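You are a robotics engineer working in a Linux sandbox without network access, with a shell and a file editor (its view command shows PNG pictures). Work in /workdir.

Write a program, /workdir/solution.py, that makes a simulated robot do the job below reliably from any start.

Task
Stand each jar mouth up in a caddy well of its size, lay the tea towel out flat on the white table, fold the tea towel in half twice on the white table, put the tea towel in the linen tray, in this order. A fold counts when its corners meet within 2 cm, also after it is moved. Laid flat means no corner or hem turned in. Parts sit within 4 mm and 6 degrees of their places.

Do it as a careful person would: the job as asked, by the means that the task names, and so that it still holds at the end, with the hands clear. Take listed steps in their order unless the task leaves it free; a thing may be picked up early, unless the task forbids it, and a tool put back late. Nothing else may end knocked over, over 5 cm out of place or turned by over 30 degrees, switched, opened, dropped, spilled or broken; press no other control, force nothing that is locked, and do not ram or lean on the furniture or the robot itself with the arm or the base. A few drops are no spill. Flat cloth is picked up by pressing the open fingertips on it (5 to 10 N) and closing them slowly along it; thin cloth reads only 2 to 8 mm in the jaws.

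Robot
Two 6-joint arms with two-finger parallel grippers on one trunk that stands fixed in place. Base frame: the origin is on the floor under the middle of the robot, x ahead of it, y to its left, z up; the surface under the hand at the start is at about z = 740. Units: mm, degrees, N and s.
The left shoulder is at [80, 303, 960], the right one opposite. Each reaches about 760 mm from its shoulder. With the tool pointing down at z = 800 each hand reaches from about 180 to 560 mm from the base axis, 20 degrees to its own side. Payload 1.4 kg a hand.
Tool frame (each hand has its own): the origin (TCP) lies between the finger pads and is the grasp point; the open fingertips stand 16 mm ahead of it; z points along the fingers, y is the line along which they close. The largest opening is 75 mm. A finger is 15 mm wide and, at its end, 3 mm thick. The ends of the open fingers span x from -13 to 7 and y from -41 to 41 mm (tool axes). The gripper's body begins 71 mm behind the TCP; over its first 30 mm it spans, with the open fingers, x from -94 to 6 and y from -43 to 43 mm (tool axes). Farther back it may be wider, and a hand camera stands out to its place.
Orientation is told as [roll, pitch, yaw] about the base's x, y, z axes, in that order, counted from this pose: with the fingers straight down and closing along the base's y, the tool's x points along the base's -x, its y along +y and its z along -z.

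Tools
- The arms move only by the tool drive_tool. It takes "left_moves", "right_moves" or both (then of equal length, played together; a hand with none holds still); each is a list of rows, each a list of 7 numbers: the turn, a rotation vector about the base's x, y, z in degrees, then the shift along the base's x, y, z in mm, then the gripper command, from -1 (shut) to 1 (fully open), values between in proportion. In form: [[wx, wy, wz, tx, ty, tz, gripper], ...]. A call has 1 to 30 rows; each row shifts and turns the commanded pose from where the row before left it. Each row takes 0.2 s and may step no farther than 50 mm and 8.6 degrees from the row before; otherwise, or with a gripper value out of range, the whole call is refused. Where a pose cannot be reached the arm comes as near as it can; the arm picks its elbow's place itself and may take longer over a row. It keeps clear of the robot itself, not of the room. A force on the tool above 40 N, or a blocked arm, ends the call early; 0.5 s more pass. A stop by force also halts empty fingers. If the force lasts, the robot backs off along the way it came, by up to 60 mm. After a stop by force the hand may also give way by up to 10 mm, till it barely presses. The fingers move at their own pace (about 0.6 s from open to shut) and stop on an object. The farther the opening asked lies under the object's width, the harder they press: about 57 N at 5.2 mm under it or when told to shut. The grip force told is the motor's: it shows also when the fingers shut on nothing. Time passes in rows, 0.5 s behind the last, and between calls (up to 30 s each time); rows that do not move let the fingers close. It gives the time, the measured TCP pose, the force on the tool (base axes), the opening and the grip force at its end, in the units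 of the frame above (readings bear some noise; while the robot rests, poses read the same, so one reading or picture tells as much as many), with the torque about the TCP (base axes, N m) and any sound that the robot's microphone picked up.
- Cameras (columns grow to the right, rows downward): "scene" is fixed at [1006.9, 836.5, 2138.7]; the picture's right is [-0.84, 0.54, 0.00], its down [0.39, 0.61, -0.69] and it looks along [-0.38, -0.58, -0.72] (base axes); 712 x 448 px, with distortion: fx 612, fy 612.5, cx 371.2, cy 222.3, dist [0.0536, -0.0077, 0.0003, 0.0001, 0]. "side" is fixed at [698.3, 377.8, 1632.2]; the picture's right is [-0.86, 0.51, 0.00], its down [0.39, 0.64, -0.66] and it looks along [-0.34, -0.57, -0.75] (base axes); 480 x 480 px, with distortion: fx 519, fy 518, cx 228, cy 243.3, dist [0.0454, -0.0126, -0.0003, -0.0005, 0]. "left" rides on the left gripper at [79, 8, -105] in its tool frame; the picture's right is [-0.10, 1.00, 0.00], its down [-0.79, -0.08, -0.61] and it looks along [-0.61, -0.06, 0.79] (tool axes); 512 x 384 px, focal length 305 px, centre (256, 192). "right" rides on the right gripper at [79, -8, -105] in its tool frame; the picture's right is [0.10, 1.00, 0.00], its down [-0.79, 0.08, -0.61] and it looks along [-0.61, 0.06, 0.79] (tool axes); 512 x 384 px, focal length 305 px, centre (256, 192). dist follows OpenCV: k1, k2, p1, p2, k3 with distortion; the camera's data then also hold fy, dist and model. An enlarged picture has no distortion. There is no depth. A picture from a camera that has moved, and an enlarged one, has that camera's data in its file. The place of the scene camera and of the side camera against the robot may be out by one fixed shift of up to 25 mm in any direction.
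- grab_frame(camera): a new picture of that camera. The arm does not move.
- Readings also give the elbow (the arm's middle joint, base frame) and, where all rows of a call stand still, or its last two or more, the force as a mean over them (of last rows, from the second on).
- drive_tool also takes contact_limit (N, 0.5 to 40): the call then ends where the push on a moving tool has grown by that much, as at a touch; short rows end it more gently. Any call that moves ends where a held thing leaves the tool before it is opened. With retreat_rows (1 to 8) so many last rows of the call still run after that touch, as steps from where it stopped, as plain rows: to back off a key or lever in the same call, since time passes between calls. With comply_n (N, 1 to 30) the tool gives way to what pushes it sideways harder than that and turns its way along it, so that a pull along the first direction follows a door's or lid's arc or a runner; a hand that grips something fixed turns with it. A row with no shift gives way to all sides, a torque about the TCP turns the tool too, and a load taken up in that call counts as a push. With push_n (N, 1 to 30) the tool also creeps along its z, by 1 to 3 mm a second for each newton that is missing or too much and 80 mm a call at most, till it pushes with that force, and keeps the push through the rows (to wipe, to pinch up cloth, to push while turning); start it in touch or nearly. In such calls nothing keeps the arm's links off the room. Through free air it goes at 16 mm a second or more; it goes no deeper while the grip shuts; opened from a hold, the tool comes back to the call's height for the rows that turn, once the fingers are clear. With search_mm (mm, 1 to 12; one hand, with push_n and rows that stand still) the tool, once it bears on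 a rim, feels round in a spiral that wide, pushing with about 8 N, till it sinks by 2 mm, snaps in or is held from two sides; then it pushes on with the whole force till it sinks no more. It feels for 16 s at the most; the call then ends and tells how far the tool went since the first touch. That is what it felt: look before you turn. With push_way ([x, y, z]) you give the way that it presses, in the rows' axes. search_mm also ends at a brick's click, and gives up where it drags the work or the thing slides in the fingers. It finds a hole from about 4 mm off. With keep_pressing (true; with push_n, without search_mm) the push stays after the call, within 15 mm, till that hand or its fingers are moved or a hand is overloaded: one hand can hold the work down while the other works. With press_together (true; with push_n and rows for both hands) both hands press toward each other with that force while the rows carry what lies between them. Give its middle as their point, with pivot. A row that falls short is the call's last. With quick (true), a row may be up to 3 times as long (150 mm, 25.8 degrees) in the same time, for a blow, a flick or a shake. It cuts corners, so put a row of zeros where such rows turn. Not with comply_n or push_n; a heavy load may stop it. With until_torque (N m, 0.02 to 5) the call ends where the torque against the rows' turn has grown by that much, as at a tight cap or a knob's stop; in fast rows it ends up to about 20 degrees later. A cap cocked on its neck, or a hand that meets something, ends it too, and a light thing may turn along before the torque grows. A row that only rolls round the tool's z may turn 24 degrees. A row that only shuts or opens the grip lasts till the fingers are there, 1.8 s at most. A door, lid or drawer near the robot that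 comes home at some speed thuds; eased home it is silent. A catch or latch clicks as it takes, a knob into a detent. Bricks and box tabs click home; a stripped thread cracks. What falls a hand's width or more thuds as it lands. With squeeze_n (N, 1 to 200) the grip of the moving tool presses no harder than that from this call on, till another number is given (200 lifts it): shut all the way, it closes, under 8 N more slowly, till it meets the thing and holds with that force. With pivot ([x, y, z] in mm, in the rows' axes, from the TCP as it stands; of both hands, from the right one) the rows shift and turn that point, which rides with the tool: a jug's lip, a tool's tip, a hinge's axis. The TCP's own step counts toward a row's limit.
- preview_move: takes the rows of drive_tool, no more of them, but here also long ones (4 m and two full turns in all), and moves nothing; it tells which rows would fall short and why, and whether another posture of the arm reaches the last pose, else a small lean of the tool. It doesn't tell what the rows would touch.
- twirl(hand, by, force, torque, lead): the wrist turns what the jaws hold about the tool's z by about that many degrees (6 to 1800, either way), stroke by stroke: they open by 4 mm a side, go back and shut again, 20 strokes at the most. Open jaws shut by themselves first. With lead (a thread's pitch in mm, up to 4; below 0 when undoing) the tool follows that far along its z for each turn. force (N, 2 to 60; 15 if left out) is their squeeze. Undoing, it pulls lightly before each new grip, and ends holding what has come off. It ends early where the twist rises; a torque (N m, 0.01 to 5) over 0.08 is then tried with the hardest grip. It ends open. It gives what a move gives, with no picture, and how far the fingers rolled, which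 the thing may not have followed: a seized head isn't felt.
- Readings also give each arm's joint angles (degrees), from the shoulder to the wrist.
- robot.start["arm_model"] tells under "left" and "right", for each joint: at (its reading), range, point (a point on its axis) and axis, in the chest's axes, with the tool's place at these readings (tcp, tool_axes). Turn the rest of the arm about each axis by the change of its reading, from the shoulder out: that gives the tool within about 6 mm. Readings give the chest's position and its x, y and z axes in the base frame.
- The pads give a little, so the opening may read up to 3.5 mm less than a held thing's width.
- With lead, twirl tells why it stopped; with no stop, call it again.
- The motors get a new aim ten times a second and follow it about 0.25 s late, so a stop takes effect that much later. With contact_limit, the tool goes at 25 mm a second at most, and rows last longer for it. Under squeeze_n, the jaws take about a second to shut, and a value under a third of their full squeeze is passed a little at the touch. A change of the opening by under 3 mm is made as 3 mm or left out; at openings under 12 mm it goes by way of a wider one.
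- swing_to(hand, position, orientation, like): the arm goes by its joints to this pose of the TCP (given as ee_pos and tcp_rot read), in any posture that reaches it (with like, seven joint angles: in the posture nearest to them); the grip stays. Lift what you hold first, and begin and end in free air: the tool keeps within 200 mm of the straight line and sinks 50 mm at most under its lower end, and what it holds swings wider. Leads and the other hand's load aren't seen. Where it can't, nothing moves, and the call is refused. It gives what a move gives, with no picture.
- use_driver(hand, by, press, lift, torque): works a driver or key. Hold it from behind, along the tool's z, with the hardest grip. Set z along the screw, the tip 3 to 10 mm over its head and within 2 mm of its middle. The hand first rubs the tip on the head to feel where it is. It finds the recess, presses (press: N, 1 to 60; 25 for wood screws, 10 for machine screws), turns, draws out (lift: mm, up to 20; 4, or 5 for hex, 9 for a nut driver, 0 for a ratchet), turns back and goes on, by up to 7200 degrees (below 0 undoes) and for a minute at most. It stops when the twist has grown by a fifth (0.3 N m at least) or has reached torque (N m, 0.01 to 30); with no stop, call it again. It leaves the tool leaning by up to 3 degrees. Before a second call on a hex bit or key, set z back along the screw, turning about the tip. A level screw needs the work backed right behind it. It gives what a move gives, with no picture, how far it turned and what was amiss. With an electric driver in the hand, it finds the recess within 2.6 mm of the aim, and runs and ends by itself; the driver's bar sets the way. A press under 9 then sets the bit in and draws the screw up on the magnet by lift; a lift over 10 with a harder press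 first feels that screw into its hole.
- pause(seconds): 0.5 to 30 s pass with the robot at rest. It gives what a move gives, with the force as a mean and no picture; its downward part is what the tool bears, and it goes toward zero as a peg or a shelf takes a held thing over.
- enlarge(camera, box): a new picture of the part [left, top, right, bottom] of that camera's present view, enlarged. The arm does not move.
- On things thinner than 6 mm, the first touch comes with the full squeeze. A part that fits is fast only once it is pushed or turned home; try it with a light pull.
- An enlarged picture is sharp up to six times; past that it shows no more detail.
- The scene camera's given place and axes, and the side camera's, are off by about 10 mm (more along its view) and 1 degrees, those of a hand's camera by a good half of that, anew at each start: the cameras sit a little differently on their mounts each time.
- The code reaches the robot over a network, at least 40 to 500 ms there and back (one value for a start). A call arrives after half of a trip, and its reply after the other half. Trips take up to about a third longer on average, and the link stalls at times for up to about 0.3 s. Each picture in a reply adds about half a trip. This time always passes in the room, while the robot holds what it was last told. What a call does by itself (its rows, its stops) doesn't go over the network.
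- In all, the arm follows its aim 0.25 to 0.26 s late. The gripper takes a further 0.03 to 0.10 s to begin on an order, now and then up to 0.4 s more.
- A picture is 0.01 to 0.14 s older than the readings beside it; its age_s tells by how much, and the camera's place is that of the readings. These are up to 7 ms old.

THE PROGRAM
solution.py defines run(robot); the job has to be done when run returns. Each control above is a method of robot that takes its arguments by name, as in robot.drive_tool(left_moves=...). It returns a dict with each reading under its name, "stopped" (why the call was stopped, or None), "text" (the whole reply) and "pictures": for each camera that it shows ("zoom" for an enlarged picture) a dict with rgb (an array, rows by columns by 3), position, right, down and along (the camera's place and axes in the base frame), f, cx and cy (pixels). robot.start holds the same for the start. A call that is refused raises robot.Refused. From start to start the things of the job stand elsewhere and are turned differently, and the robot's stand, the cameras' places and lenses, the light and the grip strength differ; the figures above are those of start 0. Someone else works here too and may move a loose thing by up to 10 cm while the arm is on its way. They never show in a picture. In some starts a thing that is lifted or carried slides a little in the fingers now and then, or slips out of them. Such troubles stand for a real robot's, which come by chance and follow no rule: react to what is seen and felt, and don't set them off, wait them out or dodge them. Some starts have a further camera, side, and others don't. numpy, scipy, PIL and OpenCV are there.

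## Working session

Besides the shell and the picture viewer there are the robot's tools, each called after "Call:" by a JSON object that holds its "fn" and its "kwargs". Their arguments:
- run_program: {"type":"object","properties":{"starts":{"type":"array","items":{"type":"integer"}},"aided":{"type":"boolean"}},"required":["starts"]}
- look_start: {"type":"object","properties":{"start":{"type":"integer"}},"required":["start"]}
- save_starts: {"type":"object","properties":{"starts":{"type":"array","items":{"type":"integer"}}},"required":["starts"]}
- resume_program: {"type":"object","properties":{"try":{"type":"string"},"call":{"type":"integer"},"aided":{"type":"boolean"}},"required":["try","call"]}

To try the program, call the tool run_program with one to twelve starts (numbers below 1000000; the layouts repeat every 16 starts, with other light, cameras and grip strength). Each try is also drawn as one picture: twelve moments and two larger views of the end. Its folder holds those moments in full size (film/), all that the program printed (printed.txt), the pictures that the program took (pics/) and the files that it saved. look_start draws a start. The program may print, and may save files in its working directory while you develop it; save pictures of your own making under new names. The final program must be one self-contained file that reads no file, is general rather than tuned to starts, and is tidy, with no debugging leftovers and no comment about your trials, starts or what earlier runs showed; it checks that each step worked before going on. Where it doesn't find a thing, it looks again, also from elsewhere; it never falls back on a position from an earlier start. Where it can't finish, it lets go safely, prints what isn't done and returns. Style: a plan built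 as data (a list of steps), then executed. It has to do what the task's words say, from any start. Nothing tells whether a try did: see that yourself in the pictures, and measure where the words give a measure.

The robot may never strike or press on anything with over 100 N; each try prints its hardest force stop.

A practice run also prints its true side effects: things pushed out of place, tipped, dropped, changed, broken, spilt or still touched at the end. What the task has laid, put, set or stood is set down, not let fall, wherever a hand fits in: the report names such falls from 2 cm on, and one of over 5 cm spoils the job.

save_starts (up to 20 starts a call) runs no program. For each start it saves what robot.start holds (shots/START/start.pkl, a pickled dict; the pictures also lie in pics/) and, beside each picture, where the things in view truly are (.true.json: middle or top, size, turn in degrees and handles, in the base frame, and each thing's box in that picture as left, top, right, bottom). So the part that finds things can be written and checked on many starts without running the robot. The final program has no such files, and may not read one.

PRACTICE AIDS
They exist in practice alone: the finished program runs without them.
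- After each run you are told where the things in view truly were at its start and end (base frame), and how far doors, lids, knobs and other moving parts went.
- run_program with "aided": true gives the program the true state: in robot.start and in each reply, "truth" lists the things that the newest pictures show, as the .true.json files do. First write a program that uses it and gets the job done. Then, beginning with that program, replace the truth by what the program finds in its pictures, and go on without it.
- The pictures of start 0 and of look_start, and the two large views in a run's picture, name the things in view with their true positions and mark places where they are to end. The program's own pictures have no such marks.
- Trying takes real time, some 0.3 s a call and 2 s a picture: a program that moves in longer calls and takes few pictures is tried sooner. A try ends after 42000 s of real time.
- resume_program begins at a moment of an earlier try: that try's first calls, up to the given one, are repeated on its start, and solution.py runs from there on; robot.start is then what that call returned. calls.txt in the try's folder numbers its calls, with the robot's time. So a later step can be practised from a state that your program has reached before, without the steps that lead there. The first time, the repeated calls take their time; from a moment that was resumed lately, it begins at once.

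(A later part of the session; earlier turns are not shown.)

```bash
cd /workdir; sed -n 1,330p src/74_towel_steps.py
```

```text
# -------------------------------------------------------------- spreading, folding and putting away

GRIP_INWARD, SLIDE_LAG = 13.0, 7 * DEG
DRAG_COSTS, SPAN_COSTS, TOWING_COSTS = {70: 0, 30: 10}, {433: 0, 330: 14}, {70: 0, 58: 12}
HALVING_ROLL, HOOK_SIDE_ROLL, CREASE_SIDE_ROLL = 4.0, 34.0, 27.0
HEAP, TRUE_CORNER, NOTCHED = 0.62, 9.5, 20.0
TIME_LIMIT = 4800.0
HOOK_ABOVE = np.array([25, 21, 18, 16, 15, 15, 14, 10, 7, 5, 5])
HOOK_AHEAD = np.array([13, 13, 10, 8, 8, 8, 8, 10, 14, 18, 18])
HOOK_TILT = np.array([0, 2, 16, 26, 26, 26, 26, 26, 20, 14, 12]) * DEG
HOOK_ROLL = np.array([0, 0, 18, 45, 65, 65, 65, 67, 73, 82, 85]) * DEG
TOWING_SHARES = np.array([0, 0.07, 0.15, 0.3, 0.47, 0.64, 0.79, 0.91, 1])
TOWING_HEIGHTS = np.array([19, 24, 38, 47, 47, 46, 40, 30, SCOOP.drop])
TOWING_TILTS = np.array([0, 0, 0, -3, -8, -14, -20, -26, -30]) * DEG


def reach_cost(room, arm, points):
    """Roughly how awkward it is for a hand to work at some points."""
    radius = norm((points - arm.base)[..., :2])
    free = [room.free_space(at_height(points, z)) - needed for z, needed in ((TABLE_Z + 50, 25), (TRUNK_BOTTOM + 25, 35))]
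    return 3 * np.exp(-np.min([*free, (625 - radius) / 3, (radius - 190) / 2], axis=0).clip(min=-200) / 15)


def working_cost(room, arms, points):
    """Roughly how awkward it is for one or two hands to work at their points at the same time."""
    cost = sum(reach_cost(room, arm, spots) for arm, spots in zip(arms, points))
    if len(arms) == 2:
        forearms = ([(spots + share * (arm.base - spots))[..., :2] for share in (0, 0.22, 0.45)]
                    for arm, spots in zip(arms, points))
        cost += 3 * np.exp((140 - np.min([norm(a - b) for a, b in itertools.product(*forearms)], axis=0)) / 35)
        line, middle = points[0] - points[1], (points[0] + points[1]) / 2
        best_line = np.pi / 2 - 0.7 * bearing(middle)
        cost += (wrap(bearing(line) - best_line, np.pi) * 600 / (norm(line) + 1)) ** 2
    return cost


def hook_cost(arm, point, inward):
    """How awkward it is for a hand to lie on its side at a point, with its fingers pointing `inward`."""
    spoke = (point - arm.base)[..., :2]
    beyond = np.minimum(abs(norm(spoke) - 455) - 160, 200)
    return (wrap(arm.side * (bearing(spoke) - bearing(inward)) - 66 * DEG) / (12 * DEG)) ** 2 + 4 * np.exp(beyond / 25)


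def far_cost(arm, point, line, reach):
    """How awkward it is to pinch along a line beyond `reach`, where the hand has to lean, which it can only across that line."""
    spoke = at_height(point - arm.base, 0.0)
    return 3 * np.exp(np.minimum(norm(spoke) - reach - 100 * norm(np.cross(unit(spoke), unit(line))), 200) / 25)


def crowding_cost(gaps):
    """How awkward it is for the towel to lie with such gaps between its outline and all else."""
    return 3 * np.exp((12.0 - gaps.min(axis=-1).astype(float)) / 15)


def best_places(room, outline, facing, cost_of, count=5):
    """Poses (cost, middle, axes) for a shape on the table: clear of all else, and little turned.

    The outline is given in the shape's own axes, which now have the heading `facing`. `cost_of`
    is handed a function that places such points in all poses, and gives the further cost of each.
    """
    middles, axes = table_points(room.table, 20), turn_about(2, np.arange(0, 360, 10) * DEG)
    middles = middles[room.open_table(middles) > 70]

    def placed(points):
        return middles[:, None, None] + at_height(points, 0.0) @ np.swapaxes(axes, 1, 2)

    grid = Grid(room.table.middle, 800, 5)
    gaps = sample(np.float32(room.open_table(at_height(grid.points, TABLE_Z))), grid.to_cells(placed(outline)), -300)
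    costs = crowding_cost(gaps) + 1.5 * wrap(bearing(axes[..., 0]) - facing) ** 2 + cost_of(placed)
    costs[room.caddy.outside(placed(outline)).min(axis=-1) < -8] = np.inf
    for _ in range(count):
        if not np.isfinite(costs).any():
            return
        spot, turn = np.unravel_index(costs.argmin(), costs.shape)
        yield costs[spot, turn], middles[spot], axes[turn]
        costs[np.outer(norm(middles - middles[spot]) < 50, axes[:, :, 0] @ axes[turn, :, 0] > 0.9)] = np.inf


def laying_track(start, end, way, hang, kind):
    """Lifts cloth that hangs this far clear of the table, halts there, then trails it down taut along `way`."""
    heights = [hang + 20, hang - 6, *kind.drop + (hang - kind.drop) * np.array([0.78, 0.45, 0.04, 0])]
    descent = end - np.outer([1, 0.94, 0.6, 0.32, 0.1, 0], (hang + kind.drag) * way) + np.outer(heights, UP)
    rise = np.array([[0, 0], [0.02, 0.12], [0.22, 0.45], [0.58, 0.8], [1, 1]])
    return np.vstack([start + (descent[0] - start) * rise[:, [0, 0, 1]], descent])


def round_shoulder(arm, track):
    """The track with its rise bent round an arm's shoulder, and the angle by which the arm swivels."""
    ends, track = at_height(track[[0, TOP]] - arm.base, 0.0), track.copy()
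    swivels, radii = (np.interp([0.28, 0.62], (0, 1), values) for values in (bearing(ends), norm(ends)))
    track[2:TOP] = at_height(arm.base + heading(swivels) * np.maximum(radii, 390)[:, None], track[2:TOP, 2] + 30)
    return track, np.diff(bearing(ends))[0]


def laying_pulls(arms, kind, grips, outwards, along, track, way, span=None):
    """The pulls that take a held line along a track and turn it across `way`, and a cost for crossed arms and wide turns."""
    track, swivel = round_shoulder(arms[0], track) if len(arms) == 1 else (track, 0.0)
    places, turn = (grips - grips.mean(axis=0)) @ along, swivel + wrap(bearing(left_of(way)) - bearing(along) - swivel)
    parted = places * span / np.ptp(places) if span else places
    turns, is_past_top = np.interp(np.arange(len(track)), [1, TOP], [0, turn]), np.arange(len(track)) > TOP
    line = heading(bearing(along) + turns)
    pulls = [Pull(arm, kind, track + line * np.where(is_past_top, late, early)[:, None], bearing(outward) + turns,
                  (12 if span else 28) * way + 6 * np.sign(late) * line[-1] + 11 * UP)
             for arm, outward, early, late in zip(arms, outwards, places, parted)]
    twisting = np.exp((abs(turn) - 100 * DEG) / (5 * DEG)) * (len(arms) == 2)
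    return pulls, np.exp(5 * (line @ unit(arms[0].base - arms[-1].base)).max()) + twisting


def lays(station, grips, outwards, along, size, kind, span=None, hook=None):
    """Ways to pinch the towel at some points, lift it and lay it on the table with the held line leading.

    The cloth comes to lie left of that line, which runs `along`, and is expected to have this size,
    along the line and across it. With a `span`, two hands pull it taut and part by that much at most.
    `hook` is the number of the hand that lies on its side, if one does.
    """
    room, front, options = station.room, size[1] / 2, []
    hang = np.hypot(size[1], size[0] / 2 * (len(grips) == 1)) - (18 if kind is MIDDLE_PINCH else GRIP_INWARD)
    outline = rectangle_outline((front + kind.drag / 2, size[0] / 2), 0, 40, None, 0).points - [0.2 * kind.drag, 0, 0]

    def cost_of(arms, placed):
        sides = np.linspace(-0.5, 0.5, len(arms)) * (span or np.ptp(grips @ along))
        stops = [placed([(x, y) for x in (front, -front, front - hang - kind.drag)]) for y in sides]
        cost, ends = working_cost(room, arms, stops).sum(axis=-1), placed([(front - 15, 0), (15 - front, 0)])
        if hook is not None:
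            cost += hook_cost(arms[hook], stops[hook], stops[1 - hook] - stops[hook]).mean(axis=-1)
        elif kind is not MIDDLE_PINCH and (size[0] > size[1] or len(arms) == 1):
            cost += working_cost(room, station.arms, [ends, ends[..., ::-1, :]]).min(axis=-1)
        return cost

    for arms in itertools.permutations(station.arms, len(grips)):
        if hook is not None and arms[hook].side * (grips[hook] - grips[1 - hook])[1] < 0:
            continue
        for placing, middle, axes in best_places(room, outline, bearing(along) - np.pi / 2, partial(cost_of, arms)):
            way = axes[:, 0]
            track = laying_track(grips.mean(axis=0), middle + (front - 18) * way, way, hang, kind)
            pulls, crossing = laying_pulls(arms, kind, grips, outwards, along, track, way, span)
            options.append(Option(working_cost(room, arms, grips) + placing + crossing, pulls))
    return options


def corner_grip(towel, corners, end, along, inward, depth):
    """Where and towards which side to pinch the end from which a hem runs `along`, and the true corner there, if any."""
    for corner in corners:
        hems = corner.hems[np.argsort(corner.hems @ -along)]
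        if norm(corner.corner - end) < 30 and hems[0] @ along > 0.85:
            return at_height(corner.corner + [depth, GRIP_INWARD] @ hems, TABLE_Z), -hems[0], replace(corner, half=48)
    x, y = np.array([along, inward]) @ (towel.points - end).T
    across = y[(abs(x - depth) < 8) & (y > -25)].min(initial=25) + GRIP_INWARD
    return end + across * inward + along * (x[(abs(y - across) < 6) & (x > -25)].min(initial=25) + depth), -along, None


def hem_spreads(station, towel, corners, hem, kind):
    """Ways to hang the towel from the ends of a straight stretch of its outline, and to lay it down.

    Unless it shows which side of the towel that is, there is room for either.
    """
    along = unit(hem.end - hem.start)
    grips, outwards, marks = zip(*(corner_grip(towel, corners, end, way * along, left_of(along), kind.depth)
                                   for end, way in ((hem.start, 1), (hem.end, -1))))
    is_long = norm(hem.end - hem.start) > TOWEL_WIDTH + 15
    is_short = not is_long and ((towel.outline - hem.start) @ left_of(along)).max() > TOWEL_WIDTH + 35
    size = np.where([is_short, is_long], TOWEL_WIDTH, TOWEL_LENGTH)
    options = lays(station, np.array(grips), outwards, unit(grips[1] - grips[0]), size, kind, size[0] - 2 * kind.depth + 30)
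    for option in options:
        for pull, mark in zip(option.pulls, marks):
            pull.mark = mark
    return options


def tip_spreads(station, towel, tips):
    """Ways to stretch the towel between two of its tips or, by one tip, to bring it within reach of both hands."""
    kind, outwards = replace(TOP_LAYER_PINCH, strictness=0.5), np.array([towel.outward(tip, 70) for tip in tips])
    grips = tips - kind.depth * outwards
    if len(tips) == 1:
        return lays(station, grips, outwards, left_of(outwards[0]), (TOWEL_WIDTH / 2, TOWEL_LENGTH), kind)
    return [Option(option.cost + penalty, option.pulls, Spreading) for order in ([0, 1], [1, 0]) for span, penalty in SPAN_COSTS.items()
            for option in lays(station, grips[order], outwards[order], unit(grips[order[1]] - grips[order[0]]),
                               (span + 5, TOWEL_WIDTH), kind, span)]


def spreads(station, towel, kind, true_corners, held, wanted, idle):
    """Lists of ways to open the towel, the most promising first. They take it at the `wanted` points and not where it was `held`.

    A hem stays turned in while a hand holds its end. So when some `idle` hauls have gained nothing, the towel
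    is taken by a side across the last one or, if it lies in a heap or that is no help either, by its tips.
    """
    def count(points, ends):
        return sum((norm(points - end) < 75).sum() for end in ends)

    def cost(hem):
        ends = hem.start, hem.end
        return hem.flaw / 8 - 25 * hem.alignment + 8 * min(count(held, [end]) for end in ends) - 12 * count(wanted, ends)

    def by_hems(hems):
        return [Option(option.cost + cost(hem) + penalty, option.pulls, Spreading) for hem in hems for drag, penalty in DRAG_COSTS.items()
                for option in hem_spreads(station, towel, true_corners, hem, replace(kind, drag=drag))]

    hems = [hem for hem in towel.hems() if hem.alignment > 0.3 and 160 < norm(hem.end - hem.start) < 1.05 * TOWEL_LENGTH]
    is_stuck = idle % 2 if HEAP < towel.openness < 0.94 else idle % 3 == 2
    if not is_stuck:
        yield by_hems(hems)
    elif towel.openness > HEAP and idle < 9:
        yield by_hems(hem for hem in hems if abs(unit(hem.end - hem.start) @ unit(held[0] - held[-1])) < 0.6)
        yield by_hems(hems)
    pairs = sorted(itertools.combinations(towel.tips(), 2), key=lambda pair: -norm(pair[0] - pair[1]))
    for tips in [pair for pair in pairs if not all(count(held, [tip]) for tip in pair)][:3] + [[tip] for tip in towel.tips()]:
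        yield tip_spreads(station, towel, np.array(tips))


def middle_lines(corners):
    """The shorter middle line of an oblong, either way round: its ends, its direction and the size of the half."""
    sides = side_lengths(corners)
    for side in np.argsort(sides)[:2]:
        first, second, third, fourth = np.roll(corners, -side, axis=0)
        ends = np.array([first + fourth, second + third]) / 2
        yield ends, unit(ends[1] - ends[0]), (sides[side], sides[side - 1] / 2)


def halvings(station, oblong):
    """Ways to halve the flat towel: lifted by its middle line and pulled taut, it hangs and lies down folded.

    The roll of a crease uses up cloth of the lower half, so the hands take hold a little beside that line.
    """
    options = []
    for ends, along, size in middle_lines(oblong.corners):
        inwards, across = np.array([along, -along]), left_of(along)
        for option in lays(station, ends + 18 * inwards + HALVING_ROLL * across, [across] * 2, along, size, MIDDLE_PINCH, size[0] - 14):
            for pull, end, inward in zip(option.pulls, ends, inwards):
                pull.mark = Patch(at_height(end - 5 * CHECK * across, CLOTH_Z), np.array([across, inward]), oblong.pale, (5 * CHECK, 26))
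            options.append(option)
    return options


def hook_pull(pull, pinch):
    """A pull made over for a hook. The crease forms ahead of it, and the other hand has cloth gathered in its jaws."""
    line = unit(at_height(pull.track - pinch.track, 0.0))
    ahead = left_of(line) * np.sign(left_of(line[-1]) @ pull.sweep)
    track = pull.track + np.outer(HOOK_ABOVE, UP) + HOOK_AHEAD[:, None] * ahead
    track[:2, 2] = TABLE_Z + np.array([27, 35])
    sense = np.sign(left_of(line[-1]) @ ahead[-1])
    return Pull(pull.arm, HOOK, track, np.unwrap(bearing(line)), 45 * line[-1] + 14 * UP, tilt=HOOK_TILT, roll=-sense * HOOK_ROLL)


def hooking_pulls(hook, helper):
    """The pulls that bring a hook to the start of its own, from the corner that its mark counts from."""
    corner, (along, inward) = at_height(hook.mark.corner, TABLE_Z), hook.mark.hems
    axes, entry = np.array([along, inward, UP]), (corner - hook.track[0]) @ along + 70
    plough = [*[(entry, -80, 30)] * 2, (entry, -72, 3), (entry, 10, 3), (0.6 * entry, 6, 2), (0, 0, 0), (0, 0, 0)]
    peel = [(15, 52, 0), (15, 48, 12), *[(23, 30, 55)] * 3, (21, 32, 45), (15, 42, PEEL.drop)]
    outward = np.full(len(peel), bearing(-inward))
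    return [Pull(hook.arm, HOOK, hook.track[0] + plough @ axes, outward, 0 * UP, flips=hook.flips),
            Pull(helper, PEEL, corner + peel @ axes, outward, (-10, -8, 12) @ axes, replace(hook.mark, spot=(26, 26)))]


def doublings(station, oblong):
    """Ways to fold the halved towel again by its middle line, laying it away from the robot with the hook's camera behind."""
    ends, along, size = max(middle_lines(oblong.corners), key=lambda line: -left_of(line[1])[0])
    order, near, options, hooking = np.argsort(ends @ oblong.creases[0]), left_of(along), [], None
    edge, inward = ends[order[0]], unit(ends[order[1]] - ends[order[0]])
    mark = Patch(at_height(edge + 4 * CHECK * near, CLOTH_Z + 3), np.array([-near, inward]), oblong.pale, (4 * CHECK, 26))
    depths, rolls = np.array([(HOOK.depth, HOOK_SIDE_ROLL), (42, CREASE_SIDE_ROLL)])[order].T
    grips, size = ends + np.outer(depths * [1, -1], along) + np.outer(rolls, near), np.add(size, (0, 10))
    for drag, penalty in ((CREASE_PINCH.drag, 0), (70, 8)):
        for option in lays(station, grips, [near] * 2, along, size, replace(CREASE_PINCH, drag=drag), size[0] - 48, order[0]):
            pinch = replace(option.pulls[order[1]], mark=replace(mark, spot=(4 * CHECK, 140)))
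            hook = replace(hook_pull(option.pulls[order[0]], pinch), mark=mark, flips=(np.pi * (near @ left_of(inward) < 0),))
            hooking = hooking or Hooking(station, *hooking_pulls(hook, pinch.arm))
            if hooking.cost > 1e3:
                return []
            options.append(Option(option.cost + penalty, [hook, pinch, hooking], Doubling))
    return options


def nudges(station, ledge, layers):
    """Ways to draw the uppermost of some layers out over a ledge."""
    top, pin, opening = ledge.top, min(ledge.width - 5, 26), min(NUDGE.parting + 1.3 * ledge.width, NUDGE.opening)
    spot = top.corner + [opening / 2 + 1.5 - pin, ledge.place] @ top.hems - layers * LAYER / 2 * UP
    pull = partial(Pull, kind=replace(NUDGE, opening=opening, cant=layers * LAYER / 2 / opening), track=np.array([spot] * 2), sweep=10 * UP,
                   outward=np.full(2, bearing(-top.hems[0])), mark=replace(top, spot=(45, 45), half=42))
    return [Option(reach_cost(station.room, arm, spot), [pull(arm)], Nudge) for arm in station.arms]


def towings(station, oblong):
    """Ways to tow the folded towel over a long side of the tray and into it, by the middle of its second crease."""
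    tray, front, options = station.room.tray, oblong.creases[-1], []
    start = at_height(oblong.middle + (oblong.half[0] - SCOOP.depth) * front, station.room.floor(oblong.middle))
    way = tray.axes[:, 1] * np.sign(tray.axes[:, 1] @ (tray.middle - oblong.middle + 100 * front))
    for beyond, penalty in TOWING_COSTS.items():
        end = at_height(tray.middle, TRAY_FLOOR) + beyond * way
        curve = CubicHermiteSpline([0, 1], [start, end], norm(end - start) * np.array([front, way]))
        track, headings = curve(TOWING_SHARES) + np.outer(TOWING_HEIGHTS, UP), np.unwrap(bearing(curve(TOWING_SHARES, 1)))
        pulls = [Pull(arm, SCOOP, track, headings, 8 * way + 14 * UP, tilt=TOWING_TILTS) for arm in station.arms]
        if np.ptp(headings) < 50 * DEG:
            options += [Option(reach_cost(station.room, pull.arm, track).max() + penalty, [pull], Towing) for pull in pulls]
    return options


def halving_cost(station, placed):
    """How awkward it is to halve the flat towel."""
    spots = [placed([(x, 0)]) for x in (TOWEL_WIDTH / 2 - 20, 20 - TOWEL_WIDTH / 2)]
    return 2 * np.min([working_cost(station.room, arms, spots).sum(axis=-1) for arms in itertools.permutations(station.arms)], axis=0)


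def towing_cost(station, placed):
    """How crooked the way into the tray is for the folded towel."""
    tray, middle, edge = station.room.tray, placed([(0, 0)])[..., 0, :], placed([(TOWEL_WIDTH / 4, 0)])[..., 0, :]
    onward = bearing(tray.middle - edge)
    return 25 * (wrap(onward - bearing(edge - middle)) ** 2 + wrap(onward - bearing(tray.axes[:, 1]), np.pi) ** 2)


def doubling_cost(offset, station, placed):
    """How awkward it is to fold the halved towel, whose upper layer lies off by `offset` along its own y.

    The fold shifts that layer towards the robot at the far corner, so it had best lie off the other way.
    """
    costs = []
    for hook, helper in itertools.permutations(station.arms):
        spots = [(-70, 0), (55, 0), (55, 100), (-45, 140), (-110, 70), (-200, 80), (-200, -40), (-290, 80), (-290, -40)]
        edge, crease, beside, peel, entry, *hand = np.moveaxis(placed(spots * np.array([1, -hook.side])), -2, 0)
        inward, room_for_hand = crease - edge, station.room.free_space(at_height(hand, TABLE_Z + 75)).min(axis=0)
        costs.append(sum(hook_cost(hook, point, inward) / 2 for point in (edge, entry))
                     + far_cost(helper, crease, beside - crease, 545) + far_cost(helper, peel, inward, 510)
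                     + sum(reach_cost(station.room, helper, point) for point in (crease, peel)) + 3 * np.exp((30 - room_for_hand) / 20))
    return np.min(costs, axis=0) + 1.2 * (abs(offset) + np.diff(placed([(0, offset), (0, 0)]), axis=-2)[..., 0, 0])


def resting_pulls(station, oblong, middles, turns):
    """Pulls that move the towel along with some middles and turns.

    One hand does it for four layers, which turn less than it does. A single layer is kept taut by its diagonal.
```

```bash
cd /workdir; sed -n 330,540p src/74_towel_steps.py; cat src/80_plan.py; cat build.py
```

```text
    One hand does it for four layers, which turn less than it does. A single layer is kept taut by its diagonal.
    """
    facing, half = bearing(oblong.axes[:, 0]), oblong.half - 25
    if len(oblong.creases) == 2:
        yield from ([Pull(arm, WIDE_TOUCH, middles, facing + np.pi / 2 + 1.15 * turns, 10 * UP)] for arm in station.arms)
        return
    for angle in np.arange(0, 360, 15) * DEG if len(oblong.creases) else bearing(square([-1, 1]) * half).ravel():
        radius, headings = (half / (abs(heading(angle)[:2]) + 1e-6)).min(), facing + angle + turns
        spokes = heading(headings) * (radius + (5 + 4 * len(oblong.creases)) * np.sign(np.arange(len(turns))))[:, None]
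        yield [Pull(arm, RESTING_TOUCH, track, (headings + headings.mean() + np.pi) / 2, 10 * UP)
               for arm, track in zip(station.arms, [middles + spokes, middles - spokes])]


def better_places(station, oblong, ways, cost_of, gain):
    """Up to two poses (cost, middle, axes) in which the towel lies better for one of the `ways`, by `gain` at least."""
    def haul_cost(moved):
        haul = best_haul(station, sorted(ways(station, moved))[:8], enough=2)
        return haul.cost / 2 if haul else np.inf

    def placed(points):
        return oblong.middle + at_height(points, 0.0) @ oblong.axes.T

    outline, places, present = rectangle_outline(oblong.half, 0, 40, None, 0).points, [], haul_cost(oblong)
    limit = cost_of(station, placed) + min(crowding_cost(station.room.open_table(placed(outline))), 10) + present - gain
    for cost, *pose in best_places(station.room, outline, bearing(oblong.axes[:, 0]), partial(cost_of, station), 30):
        if cost + min(present, 10) > limit or len(places) == 2:
            break
        cost += haul_cost(oblong.moved(*pose))
        places += [(cost, *pose)] * int(cost < limit)
    return places


def slides(station, oblong, places, part):
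    """Ways to slide and turn the towel to one of some places, or a part of the way there."""
    room, options, shares = station.room, [], np.linspace(0, 1, 6)
    middle, facing, outline = oblong.middle, bearing(oblong.axes[:, 0]), rectangle_outline(oblong.half, 0, 40, None, 0).points
    for placing, goal, goal_axes in places:
        turn = np.clip(part * wrap(bearing(goal_axes[:, 0]) - facing), -95 * DEG, 95 * DEG)
        turns, middles = shares * (turn + np.clip(turn, -SLIDE_LAG, SLIDE_LAG)), middle + np.outer(part * shares, goal - middle)
        swept = middles[:, None] + outline @ np.swapaxes(turn_about(2, facing + turns), 1, 2)
        placing += 3 * np.exp(-room.open_table(swept).min() / 10)
        for pulls in resting_pulls(station, oblong, middles, turns):
            arms, tracks = [pull.arm for pull in pulls], [pull.track for pull in pulls]
            crossing = np.exp(-5 * unit(tracks[0] - tracks[-1])[:, 1].min())
            options.append(Option(placing + crossing + working_cost(room, arms, tracks).max(), pulls, Slide))
    return sorted(options)[:40]


@dataclass
class Shape:
    """The creases of an oblong, its least and greatest short and long sides, how ragged it may be, the ledge
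    that is left alone, the widest one that will do, and by how much its top layer tends to fall short."""
    creases: int
    least: tuple
    most: tuple
    raggedness: float
    aligned: float = 9.5
    widest_ledge: float = 18.0
    inset: tuple = (0, 0)

    def excess(self, towel):
        """By how much an outline exceeds these limits."""
        sides = towel.sides.mean(axis=0) if self.creases else towel.sides
        return max((self.least - sides).max(), (sides - self.most).max(), towel.raggedness - self.raggedness)


FLAT = Shape(0, (296, 374), (325, 404), 17)
HALVED = Shape(1, (178, 295), (203, 324), 21)
QUARTERED = Shape(2, (125, 165), (162, 205), 30, aligned=6, widest_ledge=16, inset=(26, 12))


class TowelWork:
    """The steps with the towel. After each haul it is looked at anew; its `ways` are kept as an Oblong wants them."""

    def __init__(self, station):
        self.station, self.held, self.ways = station, np.zeros((0, 3)), np.zeros((1, 3))
        self.top_corners, self.offset, self.faults = [], 0.0, {}

    @cached_property
    def towel(self):
        return see_towel(self.station, self.station.room.towel)

    @property
    def oblong(self):
        return Oblong(self.towel.corners, self.ways)

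    @property
    def leeway(self):
        """How far a corner may be out beyond what is asked. It grows when there is little time left to begin anew."""
        return np.interp(TIME_LIMIT - self.station.rig.time, (900, 1400, 2600), (40, 8, 0))

    def will_do(self, fault, excess):
        """Whether a corner that is out by this much is put up with; if it is out at all, the fault is noted."""
        self.faults[fault] = excess > 0
        return excess < self.leeway

    def has_shape(self, shape, slack=18):
        return len(self.ways) == shape.creases + 1 and shape.excess(self.towel) < slack + self.leeway / 2

    def corners(self):
        """The corners that can be pinched as they lie, and the places at which the towel is best taken up."""
        found = single_corners(self.station, self.towel) if self.has_shape(FLAT, 12) else []
        places = [corner.corner for corner, flaw in found if flaw >= TRUE_CORNER] + [corner.corner for corner in self.top_corners]
        return [corner for corner, flaw in found if flaw < TRUE_CORNER] + self.top_corners, np.reshape(places, (-1, 3))

    def lies_flat(self):
        if not self.has_shape(FLAT, 0):
            return False
        corners, flaws = zip(*single_corners(self.station, self.towel))
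        self.ways = unit(sum(corner.pale / (2 + flaw) for corner, flaw in zip(corners, flaws)))[None]
        return self.will_do("it did not lie quite flat", 2 * max(max(flaws) - TRUE_CORNER, FLAT.excess(self.towel)))

    def haul(self, choices):
        """Carries out the best haul from the first list of ways that has a feasible one; returns it if it goes through."""
        station, towel = self.station, self.towel
        if station.rig.time > TIME_LIMIT:
            raise Trouble("the time is up")
        haul = next(filter(None, (best_haul(station, options) for options in choices)), None)
        del self.towel
        self.top_corners = []
        if not haul:
            raise Trouble("the tea towel is out of reach")
        grips = [pull.track[0] for pull in haul.pulls.values()]
        repeats = 1 + min((norm(self.held - grip) < 75).sum() for grip in grips)
        self.held, station.room.towel = np.array(grips * repeats), table_points(station.room.table)[:, :2]
        try:
            haul.run(towel)
        except Trouble:
            station.let_go()
            return None
        tracks = [pull.track[min(TOP + 2, len(pull.track) - 2):] for pull in haul.pulls.values()]
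        self.held = at_height([track[-1] for track in tracks] * repeats, TABLE_Z)
        self.ways = self.ways @ turn_about(2, -haul.turn)
        laid = surroundings(np.linspace(tracks[0], tracks[-1], 6), 70)[:, :2]
        station.room.towel = towel.footprint if isinstance(haul, Nudge) else laid
        return haul

    def haul_in_place(self, ways, cost_of, patience):
        """Carries out one of the `ways`, or else a slide, if the towel lies awkwardly for them."""
        station, oblong = self.station, self.oblong
        self.ways, slide = oblong.ways, partial(slides, station, oblong, better_places(station, oblong, ways, cost_of, 3.0 * 1.8 ** patience))
        return self.haul(choice() for choice in (partial(slide, 1), partial(slide, 0.5), partial(ways, station, oblong)))

    def fold(self, ways, cost_of, patience):
        haul = self.haul_in_place(ways, cost_of, patience)
        if haul and not isinstance(haul, Slide):
            self.ways = np.vstack([self.ways, haul.lay])
        return haul

    def align(self, shape):
        """Nudges the top layer of the folded towel till it covers those under it, as long as that helps."""
        station, totals = self.station, []
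        while self.has_shape(shape):
            patches = self.oblong.loose_corners(station.room.floor(self.oblong.middle))
            corners = [see_corner(station, patch, np.array(shape.inset)) for patch in patches]
            self.top_corners, ledges = [corner.top_layer for corner in corners], [ledge for corner in corners for ledge in corner.ledges()]
            widest, notch = max(ledges, key=lambda ledge: ledge.width), max(corner.notch for corner in corners)
            totals.append(sum(ledge.width for ledge in ledges))
            is_helping = totals[-1] < min(totals[:-2], default=np.inf) - 3
            options = nudges(station, widest, 2 ** shape.creases)
            excess = max(widest.width - shape.widest_ledge, notch - NOTCHED, 2 * shape.excess(self.towel))
            if widest.width > shape.aligned and notch < NOTCHED and is_helping and best_haul(station, options):
                self.haul([options])
            elif self.will_do("its corners may be over 2 cm apart", excess):
                self.offset = np.clip(sum(ledge.width * ledge.top.hems[0] for ledge in ledges) @ self.oblong.axes[:, 1], -12, 12)
                return
            else:
                break
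        raise Trouble("the corners of the folded tea towel do not meet")

    def spread(self):
        """A towel that lies in a heap with a straight outline is taken by its top layer every other time."""
        self.ways, is_peeling, level, idle = self.ways[:1], False, -1.0, 0
        while not self.lies_flat():
            towel, (true_corners, wanted) = self.towel, self.corners()
            level, idle = (level, idle + 1) if -0.12 < towel.openness - level < 0.025 else (towel.openness, 0)
            is_peeling = not is_peeling and towel.openness < HEAP and towel.raggedness < 30
            self.haul(spreads(self.station, towel, TOP_LAYER_PINCH if is_peeling else CORNER_PINCH, true_corners, self.held, wanted, idle))

    def halve(self):
        for attempt in range(5):
            if self.has_shape(FLAT, 2):
                self.fold(halvings, halving_cost, attempt)
        self.align(HALVED)

    def quarter(self):
        for attempt in range(6):
            if self.has_shape(HALVED) and not self.fold(doublings, partial(doubling_cost, self.offset), attempt):
                self.align(HALVED)
        self.align(QUARTERED)

    def stow(self):
        station, room = self.station, self.station.room
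        for attempt in range(9):
            locate_tray(station, station.overlook(station.arms, room.tray.middle + square_steps(240, 60)))
            if not self.has_shape(QUARTERED):
                raise Trouble("the folds have come apart")
            if room.tray.outside(self.towel.outline).max() < 0:
                self.align(QUARTERED)
                return
            self.haul_in_place(towings, towing_cost, attempt)
        raise Trouble("the tea towel does not lie within the tray")

    def confirm(self):
        if any(self.faults.values()):
            raise Trouble(", and ".join(fault for fault, is_there in self.faults.items() if is_there))


# ---------------------------------------------------------------------------------------- the plan

@dataclass
class Step:
    """A part of the job. If it fails and has tries left, the work goes on `back` steps before it."""
    aim: str
    action: Callable
    tries: int = 1
    back: int = 0


def make_plan(station):
    towel = TowelWork(station)
    return [
        Step("find the things on the table", partial(survey, station), tries=3),
        Step("stand the jars in the caddy", partial(stand_jars, station)),
        Step("lay the tea towel out flat", towel.spread, tries=8),
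        Step("fold the tea towel in half", towel.halve, tries=20, back=1),
        Step("fold the tea towel in half again", towel.quarter, tries=20, back=2),
        Step("put the tea towel in the linen tray", towel.stow, tries=20, back=3),
        Step("have the tea towel as neat as is asked", towel.confirm),
        Step("take the hands clear", station.park, tries=2),
    ]


def run(robot):
    station = Station(robot)
    plan, done = make_plan(station), 0
    while done < len(plan):
        step = plan[done]
        try:
            step.action()
            done += 1
        except (Trouble, ValueError, IndexError, cv2.error) as trouble:
            step.tries -= 1
            with suppress(Trouble):
                station.let_go()
                station.park()
            if not step.tries or station.rig.time > TIME_LIMIT:
                print(f"Not done: {'; '.join(step.aim for step in plan[done:-1] or plan[-1:])} ({trouble}).")
                return
            done -= step.back
import glob,sys
s=''.join(open(f).read() for f in sorted(glob.glob('/workdir/src/*.py'))).rstrip()+'\n'
open('/workdir/dev/sol.py','w').write(s)
if len(sys.argv)>1:
    s+='\n\n'+''.join(open('/workdir/dev/'+f+'.py').read() for f in ('harness','jr','kit3','kit6'))+open('/workdir/dev/'+sys.argv[1]).read()
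open('/workdir/solution.py','w').write(s)
compile(s,'solution.py','exec'); print(len(s.split('\n')),'lines')
```

```bash
cd /workdir; sed -n 170,362p src/70_towel_see.py; cat src/20_rig.py
```

```text
    def single_layer(self):
        """The corner of the cloth that lies here, and by how much the outline is unlike that of one lying flat."""
        fits = [replace(self.patch, pale=signs @ self.patch.hems).fitted(self.view, 8) for signs in square([-1, 1]).reshape(4, 2)]
        flaws = []
        for patch, match in fits:
            own = patch.own(self.points)
            flaws.append(max(norm(own).min(), -2 - own[own.max(axis=1) < 45].min(initial=0), 50 * (0.75 - match)))
        return fits[np.argmin(flaws)][0], min(flaws)

    def doubt(self, patch):
        """How unlikely it is that the uppermost layer ends at a square of the check."""
        astray, off_cloth = norm(self.patch.own(patch.corner) + 10 - self.inset), norm(patch.own(self.points)).min()
        _, match = replace(patch, spot=(34, 34), half=33).fitted(self.view, 4)
        return astray ** 2 / 500 + 20 * max(0.92 - match, 0) + max(off_cloth - 5, 0) / 2.5

    @cached_property
    def top_layer(self):
        """The corner of the uppermost layer, whose check is found well inside and followed outward from there."""
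        inner, _ = replace(self.patch.shifted(self.inset + 14), spot=(44, 44)).fitted(self.view, 20)
        squares = [replace(inner.shifted(steps), spot=(20, 20), half=19).fitted(self.view, 6)[0]
                   for steps in square([-CHECK, 0, CHECK]).reshape(-1, 2)]
        return replace(min(squares, key=self.doubt), spot=self.patch.spot, half=self.patch.half).fitted(self.view, 4)[0]

    def ledges(self):
        """The widest ledge near the corner beside each hem of the uppermost layer."""
        top, places = self.top_layer, np.arange(0, 52, 4)
        for patch in (top, replace(top, hems=top.hems[::-1])):
            inward, along = patch.own(self.points).T
            widths = minimum_filter1d([-inward[abs(along - place) < 2].min(initial=0) for place in places], 5)[3:-2]
            best = (widths - 0.15 * places[3:-2]).argmax()
            yield Ledge(patch, widths[best], places[3 + best])


class Oblong:
    """The flat or folded towel, with its `ways`: that to the corner of its two pale hems and that to each crease.

    Its own x runs along its shorter sides, towards the last crease. The ways need only be roughly right.
    """

    def __init__(self, corners, ways):
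        sides = np.roll(corners, -1, axis=0) - corners
        front = max((sides - np.roll(sides, 2, axis=0)) / 2, key=lambda side: unit(side) @ ways[-1] - norm(side) / 60)
        self.corners, self.middle, self.axes = corners, corners.mean(axis=0), turn_about(2, bearing(front))
        self.half = abs((corners - self.middle) @ self.axes).mean(axis=0)[:2]
        self.ways = ways @ turn_about(2, (len(ways) > 1) * (bearing(ways[-1]) - bearing(front)))
        self.pale, self.creases = self.ways[0], self.ways[1:]

    def moved(self, middle, axes):
        turn = self.axes @ axes.T
        return Oblong(middle + (self.corners - self.middle) @ turn, self.ways @ turn)

    def loose_corners(self, floor):
        """Patches at the corners at which no crease ends."""
        return [Patch(at_height(corner, floor + LAYER * 2 ** len(self.creases)),
                      (self.axes * np.sign((self.middle - corner) @ self.axes)).T[:2], self.pale)
                for corner in self.corners if (self.creases @ (corner - self.middle) < 0).all()]


class Towel:
    """The towel's outline on the table, anticlockwise: where some view shows it and none shows bare table."""

    def __init__(self, room, views):
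        self.room, self.views, self.grid = room, views, Grid(room.table.middle, 560, 2)
        grid = self.grid
        cloth, bare = np.max([cloth_and_bare(room, grid, view) for view in views], axis=0)
        blue = cv2.morphologyEx(cv2.morphologyEx(cloth & (1 - bare), cv2.MORPH_OPEN, disc(1)), cv2.MORPH_CLOSE, disc(7))
        contours, _ = cv2.findContours(blue, cv2.RETR_EXTERNAL, cv2.CHAIN_APPROX_NONE)
        contour = max(contours, key=cv2.contourArea, default=np.zeros((1, 1, 2), np.int32))[::-1, 0]
        self.share_seen = cv2.dilate(bare, disc(5))[contour[:, 1], contour[:, 0]].mean()
        self.outline = with_pale_border(evenly_spaced(at_height(grid.to_room(contour), TABLE_Z)), views)
        self.openness = cv2.contourArea(np.float32(self.outline[:, :2])) / (TOWEL_LENGTH * TOWEL_WIDTH)
        self.mask = cv2.fillPoly(0 * blue, [np.rint(grid.to_cells(self.outline)).astype(np.int32)], 1)
        self.points = at_height(grid.points[self.mask > 0], TABLE_Z)
        self.middle, self.footprint = self.points.mean(axis=0), grid.points[::7, ::7][self.mask[::7, ::7] > 0]

    def has_moved(self, view):
        """Whether a fixed camera shows bare table where it last showed cloth, or the other way round."""
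        earlier = [old for old in self.views if old.camera is view.camera]
        if not earlier:
            return False
        (cloth, bare), (was_cloth, was_bare) = (cloth_and_bare(self.room, self.grid, each) for each in (view, earlier[-1]))
        changed = cloth & cv2.erode(was_bare, disc(3)) | bare & cv2.erode(was_cloth, disc(3))
        return (cv2.morphologyEx(changed, cv2.MORPH_OPEN, disc(1)) & cv2.dilate(self.mask, disc(40))).sum() > 300

    @property
    def sides(self):
        """The lengths of the sides, in two pairs of a short and a long one."""
        return np.sort(side_lengths(self.corners).reshape(2, 2))

    @property
    def raggedness(self):
        """How far the outline strays from the four-sided figure that fits it."""
        sides = np.linspace(self.corners, np.roll(self.corners, -1, axis=0), 80).reshape(-1, 1, 3)
        distances = norm(sides - self.outline)
        return max(distances.min(axis=0).max(), distances.min(axis=1).max())

    def outward(self, point, reach):
        """The way out of the cloth that lies within reach of a point of the outline."""
        return unit(point - self.points[norm(self.points - point) < reach].mean(axis=0))

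    def tips(self):
        """The points of the outline that stand out most, the farthest first."""
        return kept_apart(self.outline[np.argsort(-norm(self.outline - self.middle))], 110)

    def hems(self):
        """The straight stretches of the outline, with how well each runs along the check."""
        count, spans = len(self.outline), np.arange(int(1.4 * TOWEL_LENGTH / OUTLINE_STEP))
        ahead = self.outline[(np.arange(count)[:, None] + spans) % count] - self.outline[:, None]
        bulge = np.tril(abs(left_of(unit(ahead)) @ np.swapaxes(ahead, 1, 2))).max(axis=2)
        merit = (norm(ahead) - 3 * bulge) * (bulge < 3 + 0.04 * norm(ahead))
        threads, hems = self.grid.merge(self.views, CLOTH_Z, thread_directions)[self.mask > 0], []
        while merit.max() > 110:
            first, span = np.unravel_index(merit.argmax(), merit.shape)
            start, along, length = self.outline[first], unit(ahead[first, span]), norm(ahead[first, span])
            offset = (np.arange(count)[:, None] - first) % count
            merit[(offset < span - 3) | (offset + spans > count + 3)] = 0
            x, y = (self.points - start) @ along, (self.points - start) @ left_of(along)
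            band = threads[(x > 0) & (x < length) & (y > bulge[first, span] + 5) & (y < 70)]
            alignment = (band.sum() * np.exp(-4j * bearing(along))).real / (abs(band).sum() + 1e-9)
            overhang = np.ptp(np.append(x[y < 60], [0, length])) - length
            shortfall = min(abs(length + 8 - side) for side in (TOWEL_WIDTH, TOWEL_LENGTH))
            hems.append(Hem(start, start + length * along, alignment, overhang + shortfall))
        return hems

    @cached_property
    def corners(self):
        """The corners, anticlockwise, of the four-sided figure that fits the outline."""
        corners = at_height(cv2.boxPoints(cv2.minAreaRect(np.float32(self.outline[:, :2]))), TABLE_Z)
        for _ in range(3):
            normals = left_of(unit(np.roll(corners, -1, axis=0) - corners))
            nearest = abs(self.outline @ normals.T - (corners * normals).sum(axis=1)).argmin(axis=1)
            if np.bincount(nearest, minlength=4).min() < 5:
                break
            lines = np.array([cv2.fitLine(np.float32(self.outline[nearest == side, :2]), cv2.DIST_HUBER, 0, 0.01, 0.01)
                              for side in range(4)])[..., 0]
            lines = np.cross(at_height(lines[:, 2:], 1.0), at_height(lines, 0.0))
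            crossings = np.cross(np.roll(lines, 1, axis=0), lines)
            if abs(crossings[:, 2]).min() < 0.7:
                break
            corners = at_height(crossings / crossings[:, 2:], TABLE_Z)
        return corners


def see_towel(station, near=None):
    """Looks for the towel around some points, and all over the table if it is not wholly there."""
    room, views = station.room, []
    for attempt in range(4):
        points = table_points(room.table, 45)
        if near is not None:
            points = points[norm(points[:, None, :2] - near[:, :2]).min(axis=1) < 70]
        views += station.overlook(station.arms, points)
        if attempt == 1:
            station.park(showing=points)
        if attempt < 2:
            views += station.watch(surroundings(points, 40))
        towel = Towel(room, views)
        near = towel.footprint if towel.openness > 0.1 else None
        if near is not None and towel.share_seen > 0.98 - 0.15 * attempt:
            room.towel = near
            return towel
    raise Trouble("the tea towel is not in sight")


def close_views(station, point, radius):
    """Enlarged views round a point, one by one: from the nearer hand, from the other one and from the fixed cameras."""
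    for arm in sorted(station.arms, key=lambda arm: norm(point - arm.base)):
        station.park(station.rig.other(arm))
        yield from station.overlook([arm], surroundings(point, radius), enlarged=True)
    station.park(showing=point[None])
    yield from station.watch(surroundings(point, radius + 30))


def see_corner(station, patch, inset=np.zeros(2)):
    area, inward = replace(patch.shifted(inset / 2), half=patch.half + int(inset.max() / 2)), patch.hems.sum(axis=0)
    for view in close_views(station, area.corner + 25 * inward, area.half - 3):
        if area.tint(view)[1].mean() > 0.9:
            return Corner(view, cloth_points(station.room, view, area.corner + 15 * inward, area.half + 17), patch, inset)
    raise Trouble("a corner of the tea towel is not in sight")


@lru_cache(maxsize=1)
def single_corners(station, towel):
    """The four corners of the open towel, each with its flaw; those that are plainly turned in are not looked at."""
    found, corners = [], at_height(towel.corners, CLOTH_Z)
    for index in np.argsort(corners[:, 1]):
        hems = unit(corners[[index - 3, index - 1]] - corners[index])
        patch = Patch(corners[index], hems, hems.sum(axis=0))
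        found.append((patch, 28.0))
        if norm(towel.outline - patch.corner).min() < 22:
            with suppress(Trouble):
                found[-1] = see_corner(station, patch).single_layer()
    return found
# ------------------------------------------------------------------------------------------ motion

ROW_SHIFT, ROW_TURN, ROWS_PER_CALL = 48.0, 8.3 * DEG, 30


def row_lengths(arm, joints):
    """The length of each step of a joint path, in rows at full speed."""
    position, tool = arm.forward(joints)
    turn = norm(to_rotvec(tool[1:] @ np.swapaxes(tool[:-1], 1, 2)))
    swing = abs(np.diff(joints, axis=0)).max(axis=1) / 1.3
    return np.maximum(norm(np.diff(position, axis=0)) / ROW_SHIFT, np.maximum(turn, swing) / ROW_TURN)


def resample(values, stations, wanted):
    return np.stack([np.interp(wanted, stations, column) for column in np.transpose(values)], axis=1)


class Rig:
    """Moves the two arms along joint paths, making up for the friction of their soft joints."""

    def __init__(self, robot):
        self.robot, self.time = robot, 0.0
        self.arms = [Arm(name, robot.start) for name in ("left", "right")]

    def other(self, arm):
        return self.arms[arm is self.arms[0]]

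    def call(self, control, **arguments):
        try:
            reply = getattr(self.robot, control)(**arguments)
        except self.robot.Refused as refusal:
            raise Trouble(f"{control} was refused: {refusal}") from refusal
        if "left_ee_pos" in reply:
            self.time = reply["time"]
            for arm in self.arms:
                arm.take(reply)
        return reply

    def send(self, aims, openings=None, **options):
        """Commands, for each arm, a series of joint aims (as read), one row each, and perhaps of openings.

        Returns why the arms did not get through it, if they did not.
        """
        series = {}
        for arm, joints in aims.items():
            jaws = np.full(len(joints), arm.opening) if openings is None else openings
            series[arm] = np.column_stack([[arm.aim, *np.clip(joints, JOINT_LOW, JOINT_HIGH)], [jaws[0], *jaws]])
        while True:
            lengths = np.max([row_lengths(arm, s[:, :6]) for arm, s in series.items()], axis=0)
            if lengths.max() <= 1:
                break
            steps = np.hstack([0] + [i + np.arange(1, n + 1) / n for i, n in enumerate(lengths // 1 + 1)])
            series = {arm: resample(s, np.arange(len(s)), steps) for arm, s in series.items()}
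        for first in range(0, len(lengths), ROWS_PER_CALL):
            parts = {arm: s[first:first + ROWS_PER_CALL + 1] for arm, s in series.items()}
            reply = self.call("drive_tool", **options, **{arm.name + "_moves": self.rows(arm, part) for arm, part in parts.items()})
            for arm, part in parts.items():
                arm.aim, arm.opening = part[-1, :6], part[-1, 6]
            fault = reply["stopped"] or next((key for key in reply if "out of reach" in key), None)
            if fault:
                for arm in self.arms:
                    self.resync(arm)
                if "left the tool" in fault:
                    raise Slip("something slipped from the fingers")
                return fault
        return None

    @staticmethod
    def rows(arm, series):
        position, tool = arm.forward(series[:, :6])
        turns = to_rotvec(tool[1:] @ np.swapaxes(tool[:-1], 1, 2)) / DEG
        grips = np.clip(2 * series[1:, 6] / FULL_OPENING - 1, -1, 1)
        return np.column_stack([turns, np.diff(position, axis=0), grips]).tolist()

    def follow(self, paths, speed=1.0, press=0.0, rest=1, sliding=False, opening=None):
        """Runs equally long joint paths together; `press` is a downward force and `opening` that of the jaws at their end."""
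        paths = {arm: np.vstack([arm.joints, path]) for arm, path in paths.items()}
        lengths = np.max([row_lengths(arm, path) for arm, path in paths.items()], axis=0)
        stations = np.concatenate([[0], np.cumsum(lengths + 1e-6)])
        pace = np.concatenate([[0.6], np.ones(int(stations[-1] / (0.92 * speed))), [0.55, 0.2]])
        wanted = stations[-1] * np.cumsum(pace) / pace.sum()
        aims, steady = {}, {}
        for arm, path in paths.items():
            joints = resample(path, stations, wanted)
            senses = self.senses(path[0], joints, arm.sense)
            aim = arm.to_read(joints, senses) + senses * arm.dead_band(joints)
            torque = arm.jacobian(joints[-1], arm.forward(joints[-1])[0])[2] * -press / 1000
            aims[arm] = np.vstack([aim + sliding * torque / STIFFNESS] + [aim[-1] + torque / STIFFNESS] * rest)
            arm.sense = senses[-1]
            steady[arm] = (joints[-1] - joints[max(len(joints) - 6, 0)]) * arm.sense > 3 * DEG
        shares = np.pad(wanted / wanted[-1], (1, rest), constant_values=(0, 1))[:-1]
        fault = self.send(aims, opening and arm.opening + shares * (opening - arm.opening))
        if fault and any(norm(arm.tip - arm.tip_at(path[-1])) > 35 for arm, path in paths.items()):
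            raise Trouble(f"a move fell short: {fault}")
        if not (press or fault):
            for arm, moved in steady.items():
                ratio = (arm.aim - arm.read) * arm.sense / arm.dead_band(arm.read)
                arm.friction[moved] *= np.clip(ratio[moved], 0.6, 1.6) ** 0.2

    @staticmethod
    def senses(start, joints, sense):
        """The direction in which each joint is travelling at each point of a path."""
        farthest, senses = start, []
        for q in joints:
            sense = np.where(abs(q - farthest) > 0.08 * DEG, np.sign(q - farthest), sense)
            farthest = np.where((q - farthest) * sense > 0, q, farthest)
            senses.append(sense)
        return np.array(senses)

    def settle(self, goals, within=1.0, point=FINGERTIP, tries=4):
        """Nudges sticking joints till a point on each tool is that near to where it should be."""
        for _ in range(tries):
            aims = {}
            for arm, goal in goals.items():
                (position, tool), (wanted, axes) = arm.pose, arm.forward(goal)
                error = goal - arm.joints
                near = norm(position + tool @ point - wanted - axes @ point) < within
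                if near and abs(error).max() < within * 0.8 * DEG:
                    continue
                moving = abs(error) > 0.07 * DEG
                sense = np.where(moving, np.sign(error), arm.sense)
                reversal = (sense - arm.sense) * (0.85 * arm.dead_band(goal) + GEAR_PLAY)
                aims[arm] = [arm.aim + moving * error + reversal] * 2
                arm.sense = sense
            if not aims:
                return
            self.send(aims)

    def set_jaws(self, openings, **options):
        for arm, opening in openings.items():
            arm.opening = opening
        self.send({arm: [arm.aim] * 2 for arm in openings}, **options)

    def resync(self, arm):
        """Makes the command known again after a call that has shifted it by itself."""
        position, tool = arm.forward(arm.read)
        angles = Rotation.from_matrix(tool @ attitude(0, 0).T).as_euler("xyz", degrees=True)
        arm.aim, arm.sense = arm.read.copy(), np.zeros(6)
        with suppress(Trouble):
            self.call("swing_to", hand=arm.name, position=position.tolist(), orientation=angles.tolist(), like=arm.angles)

    def wait(self, seconds):
        self.call("pause", seconds=seconds)
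```

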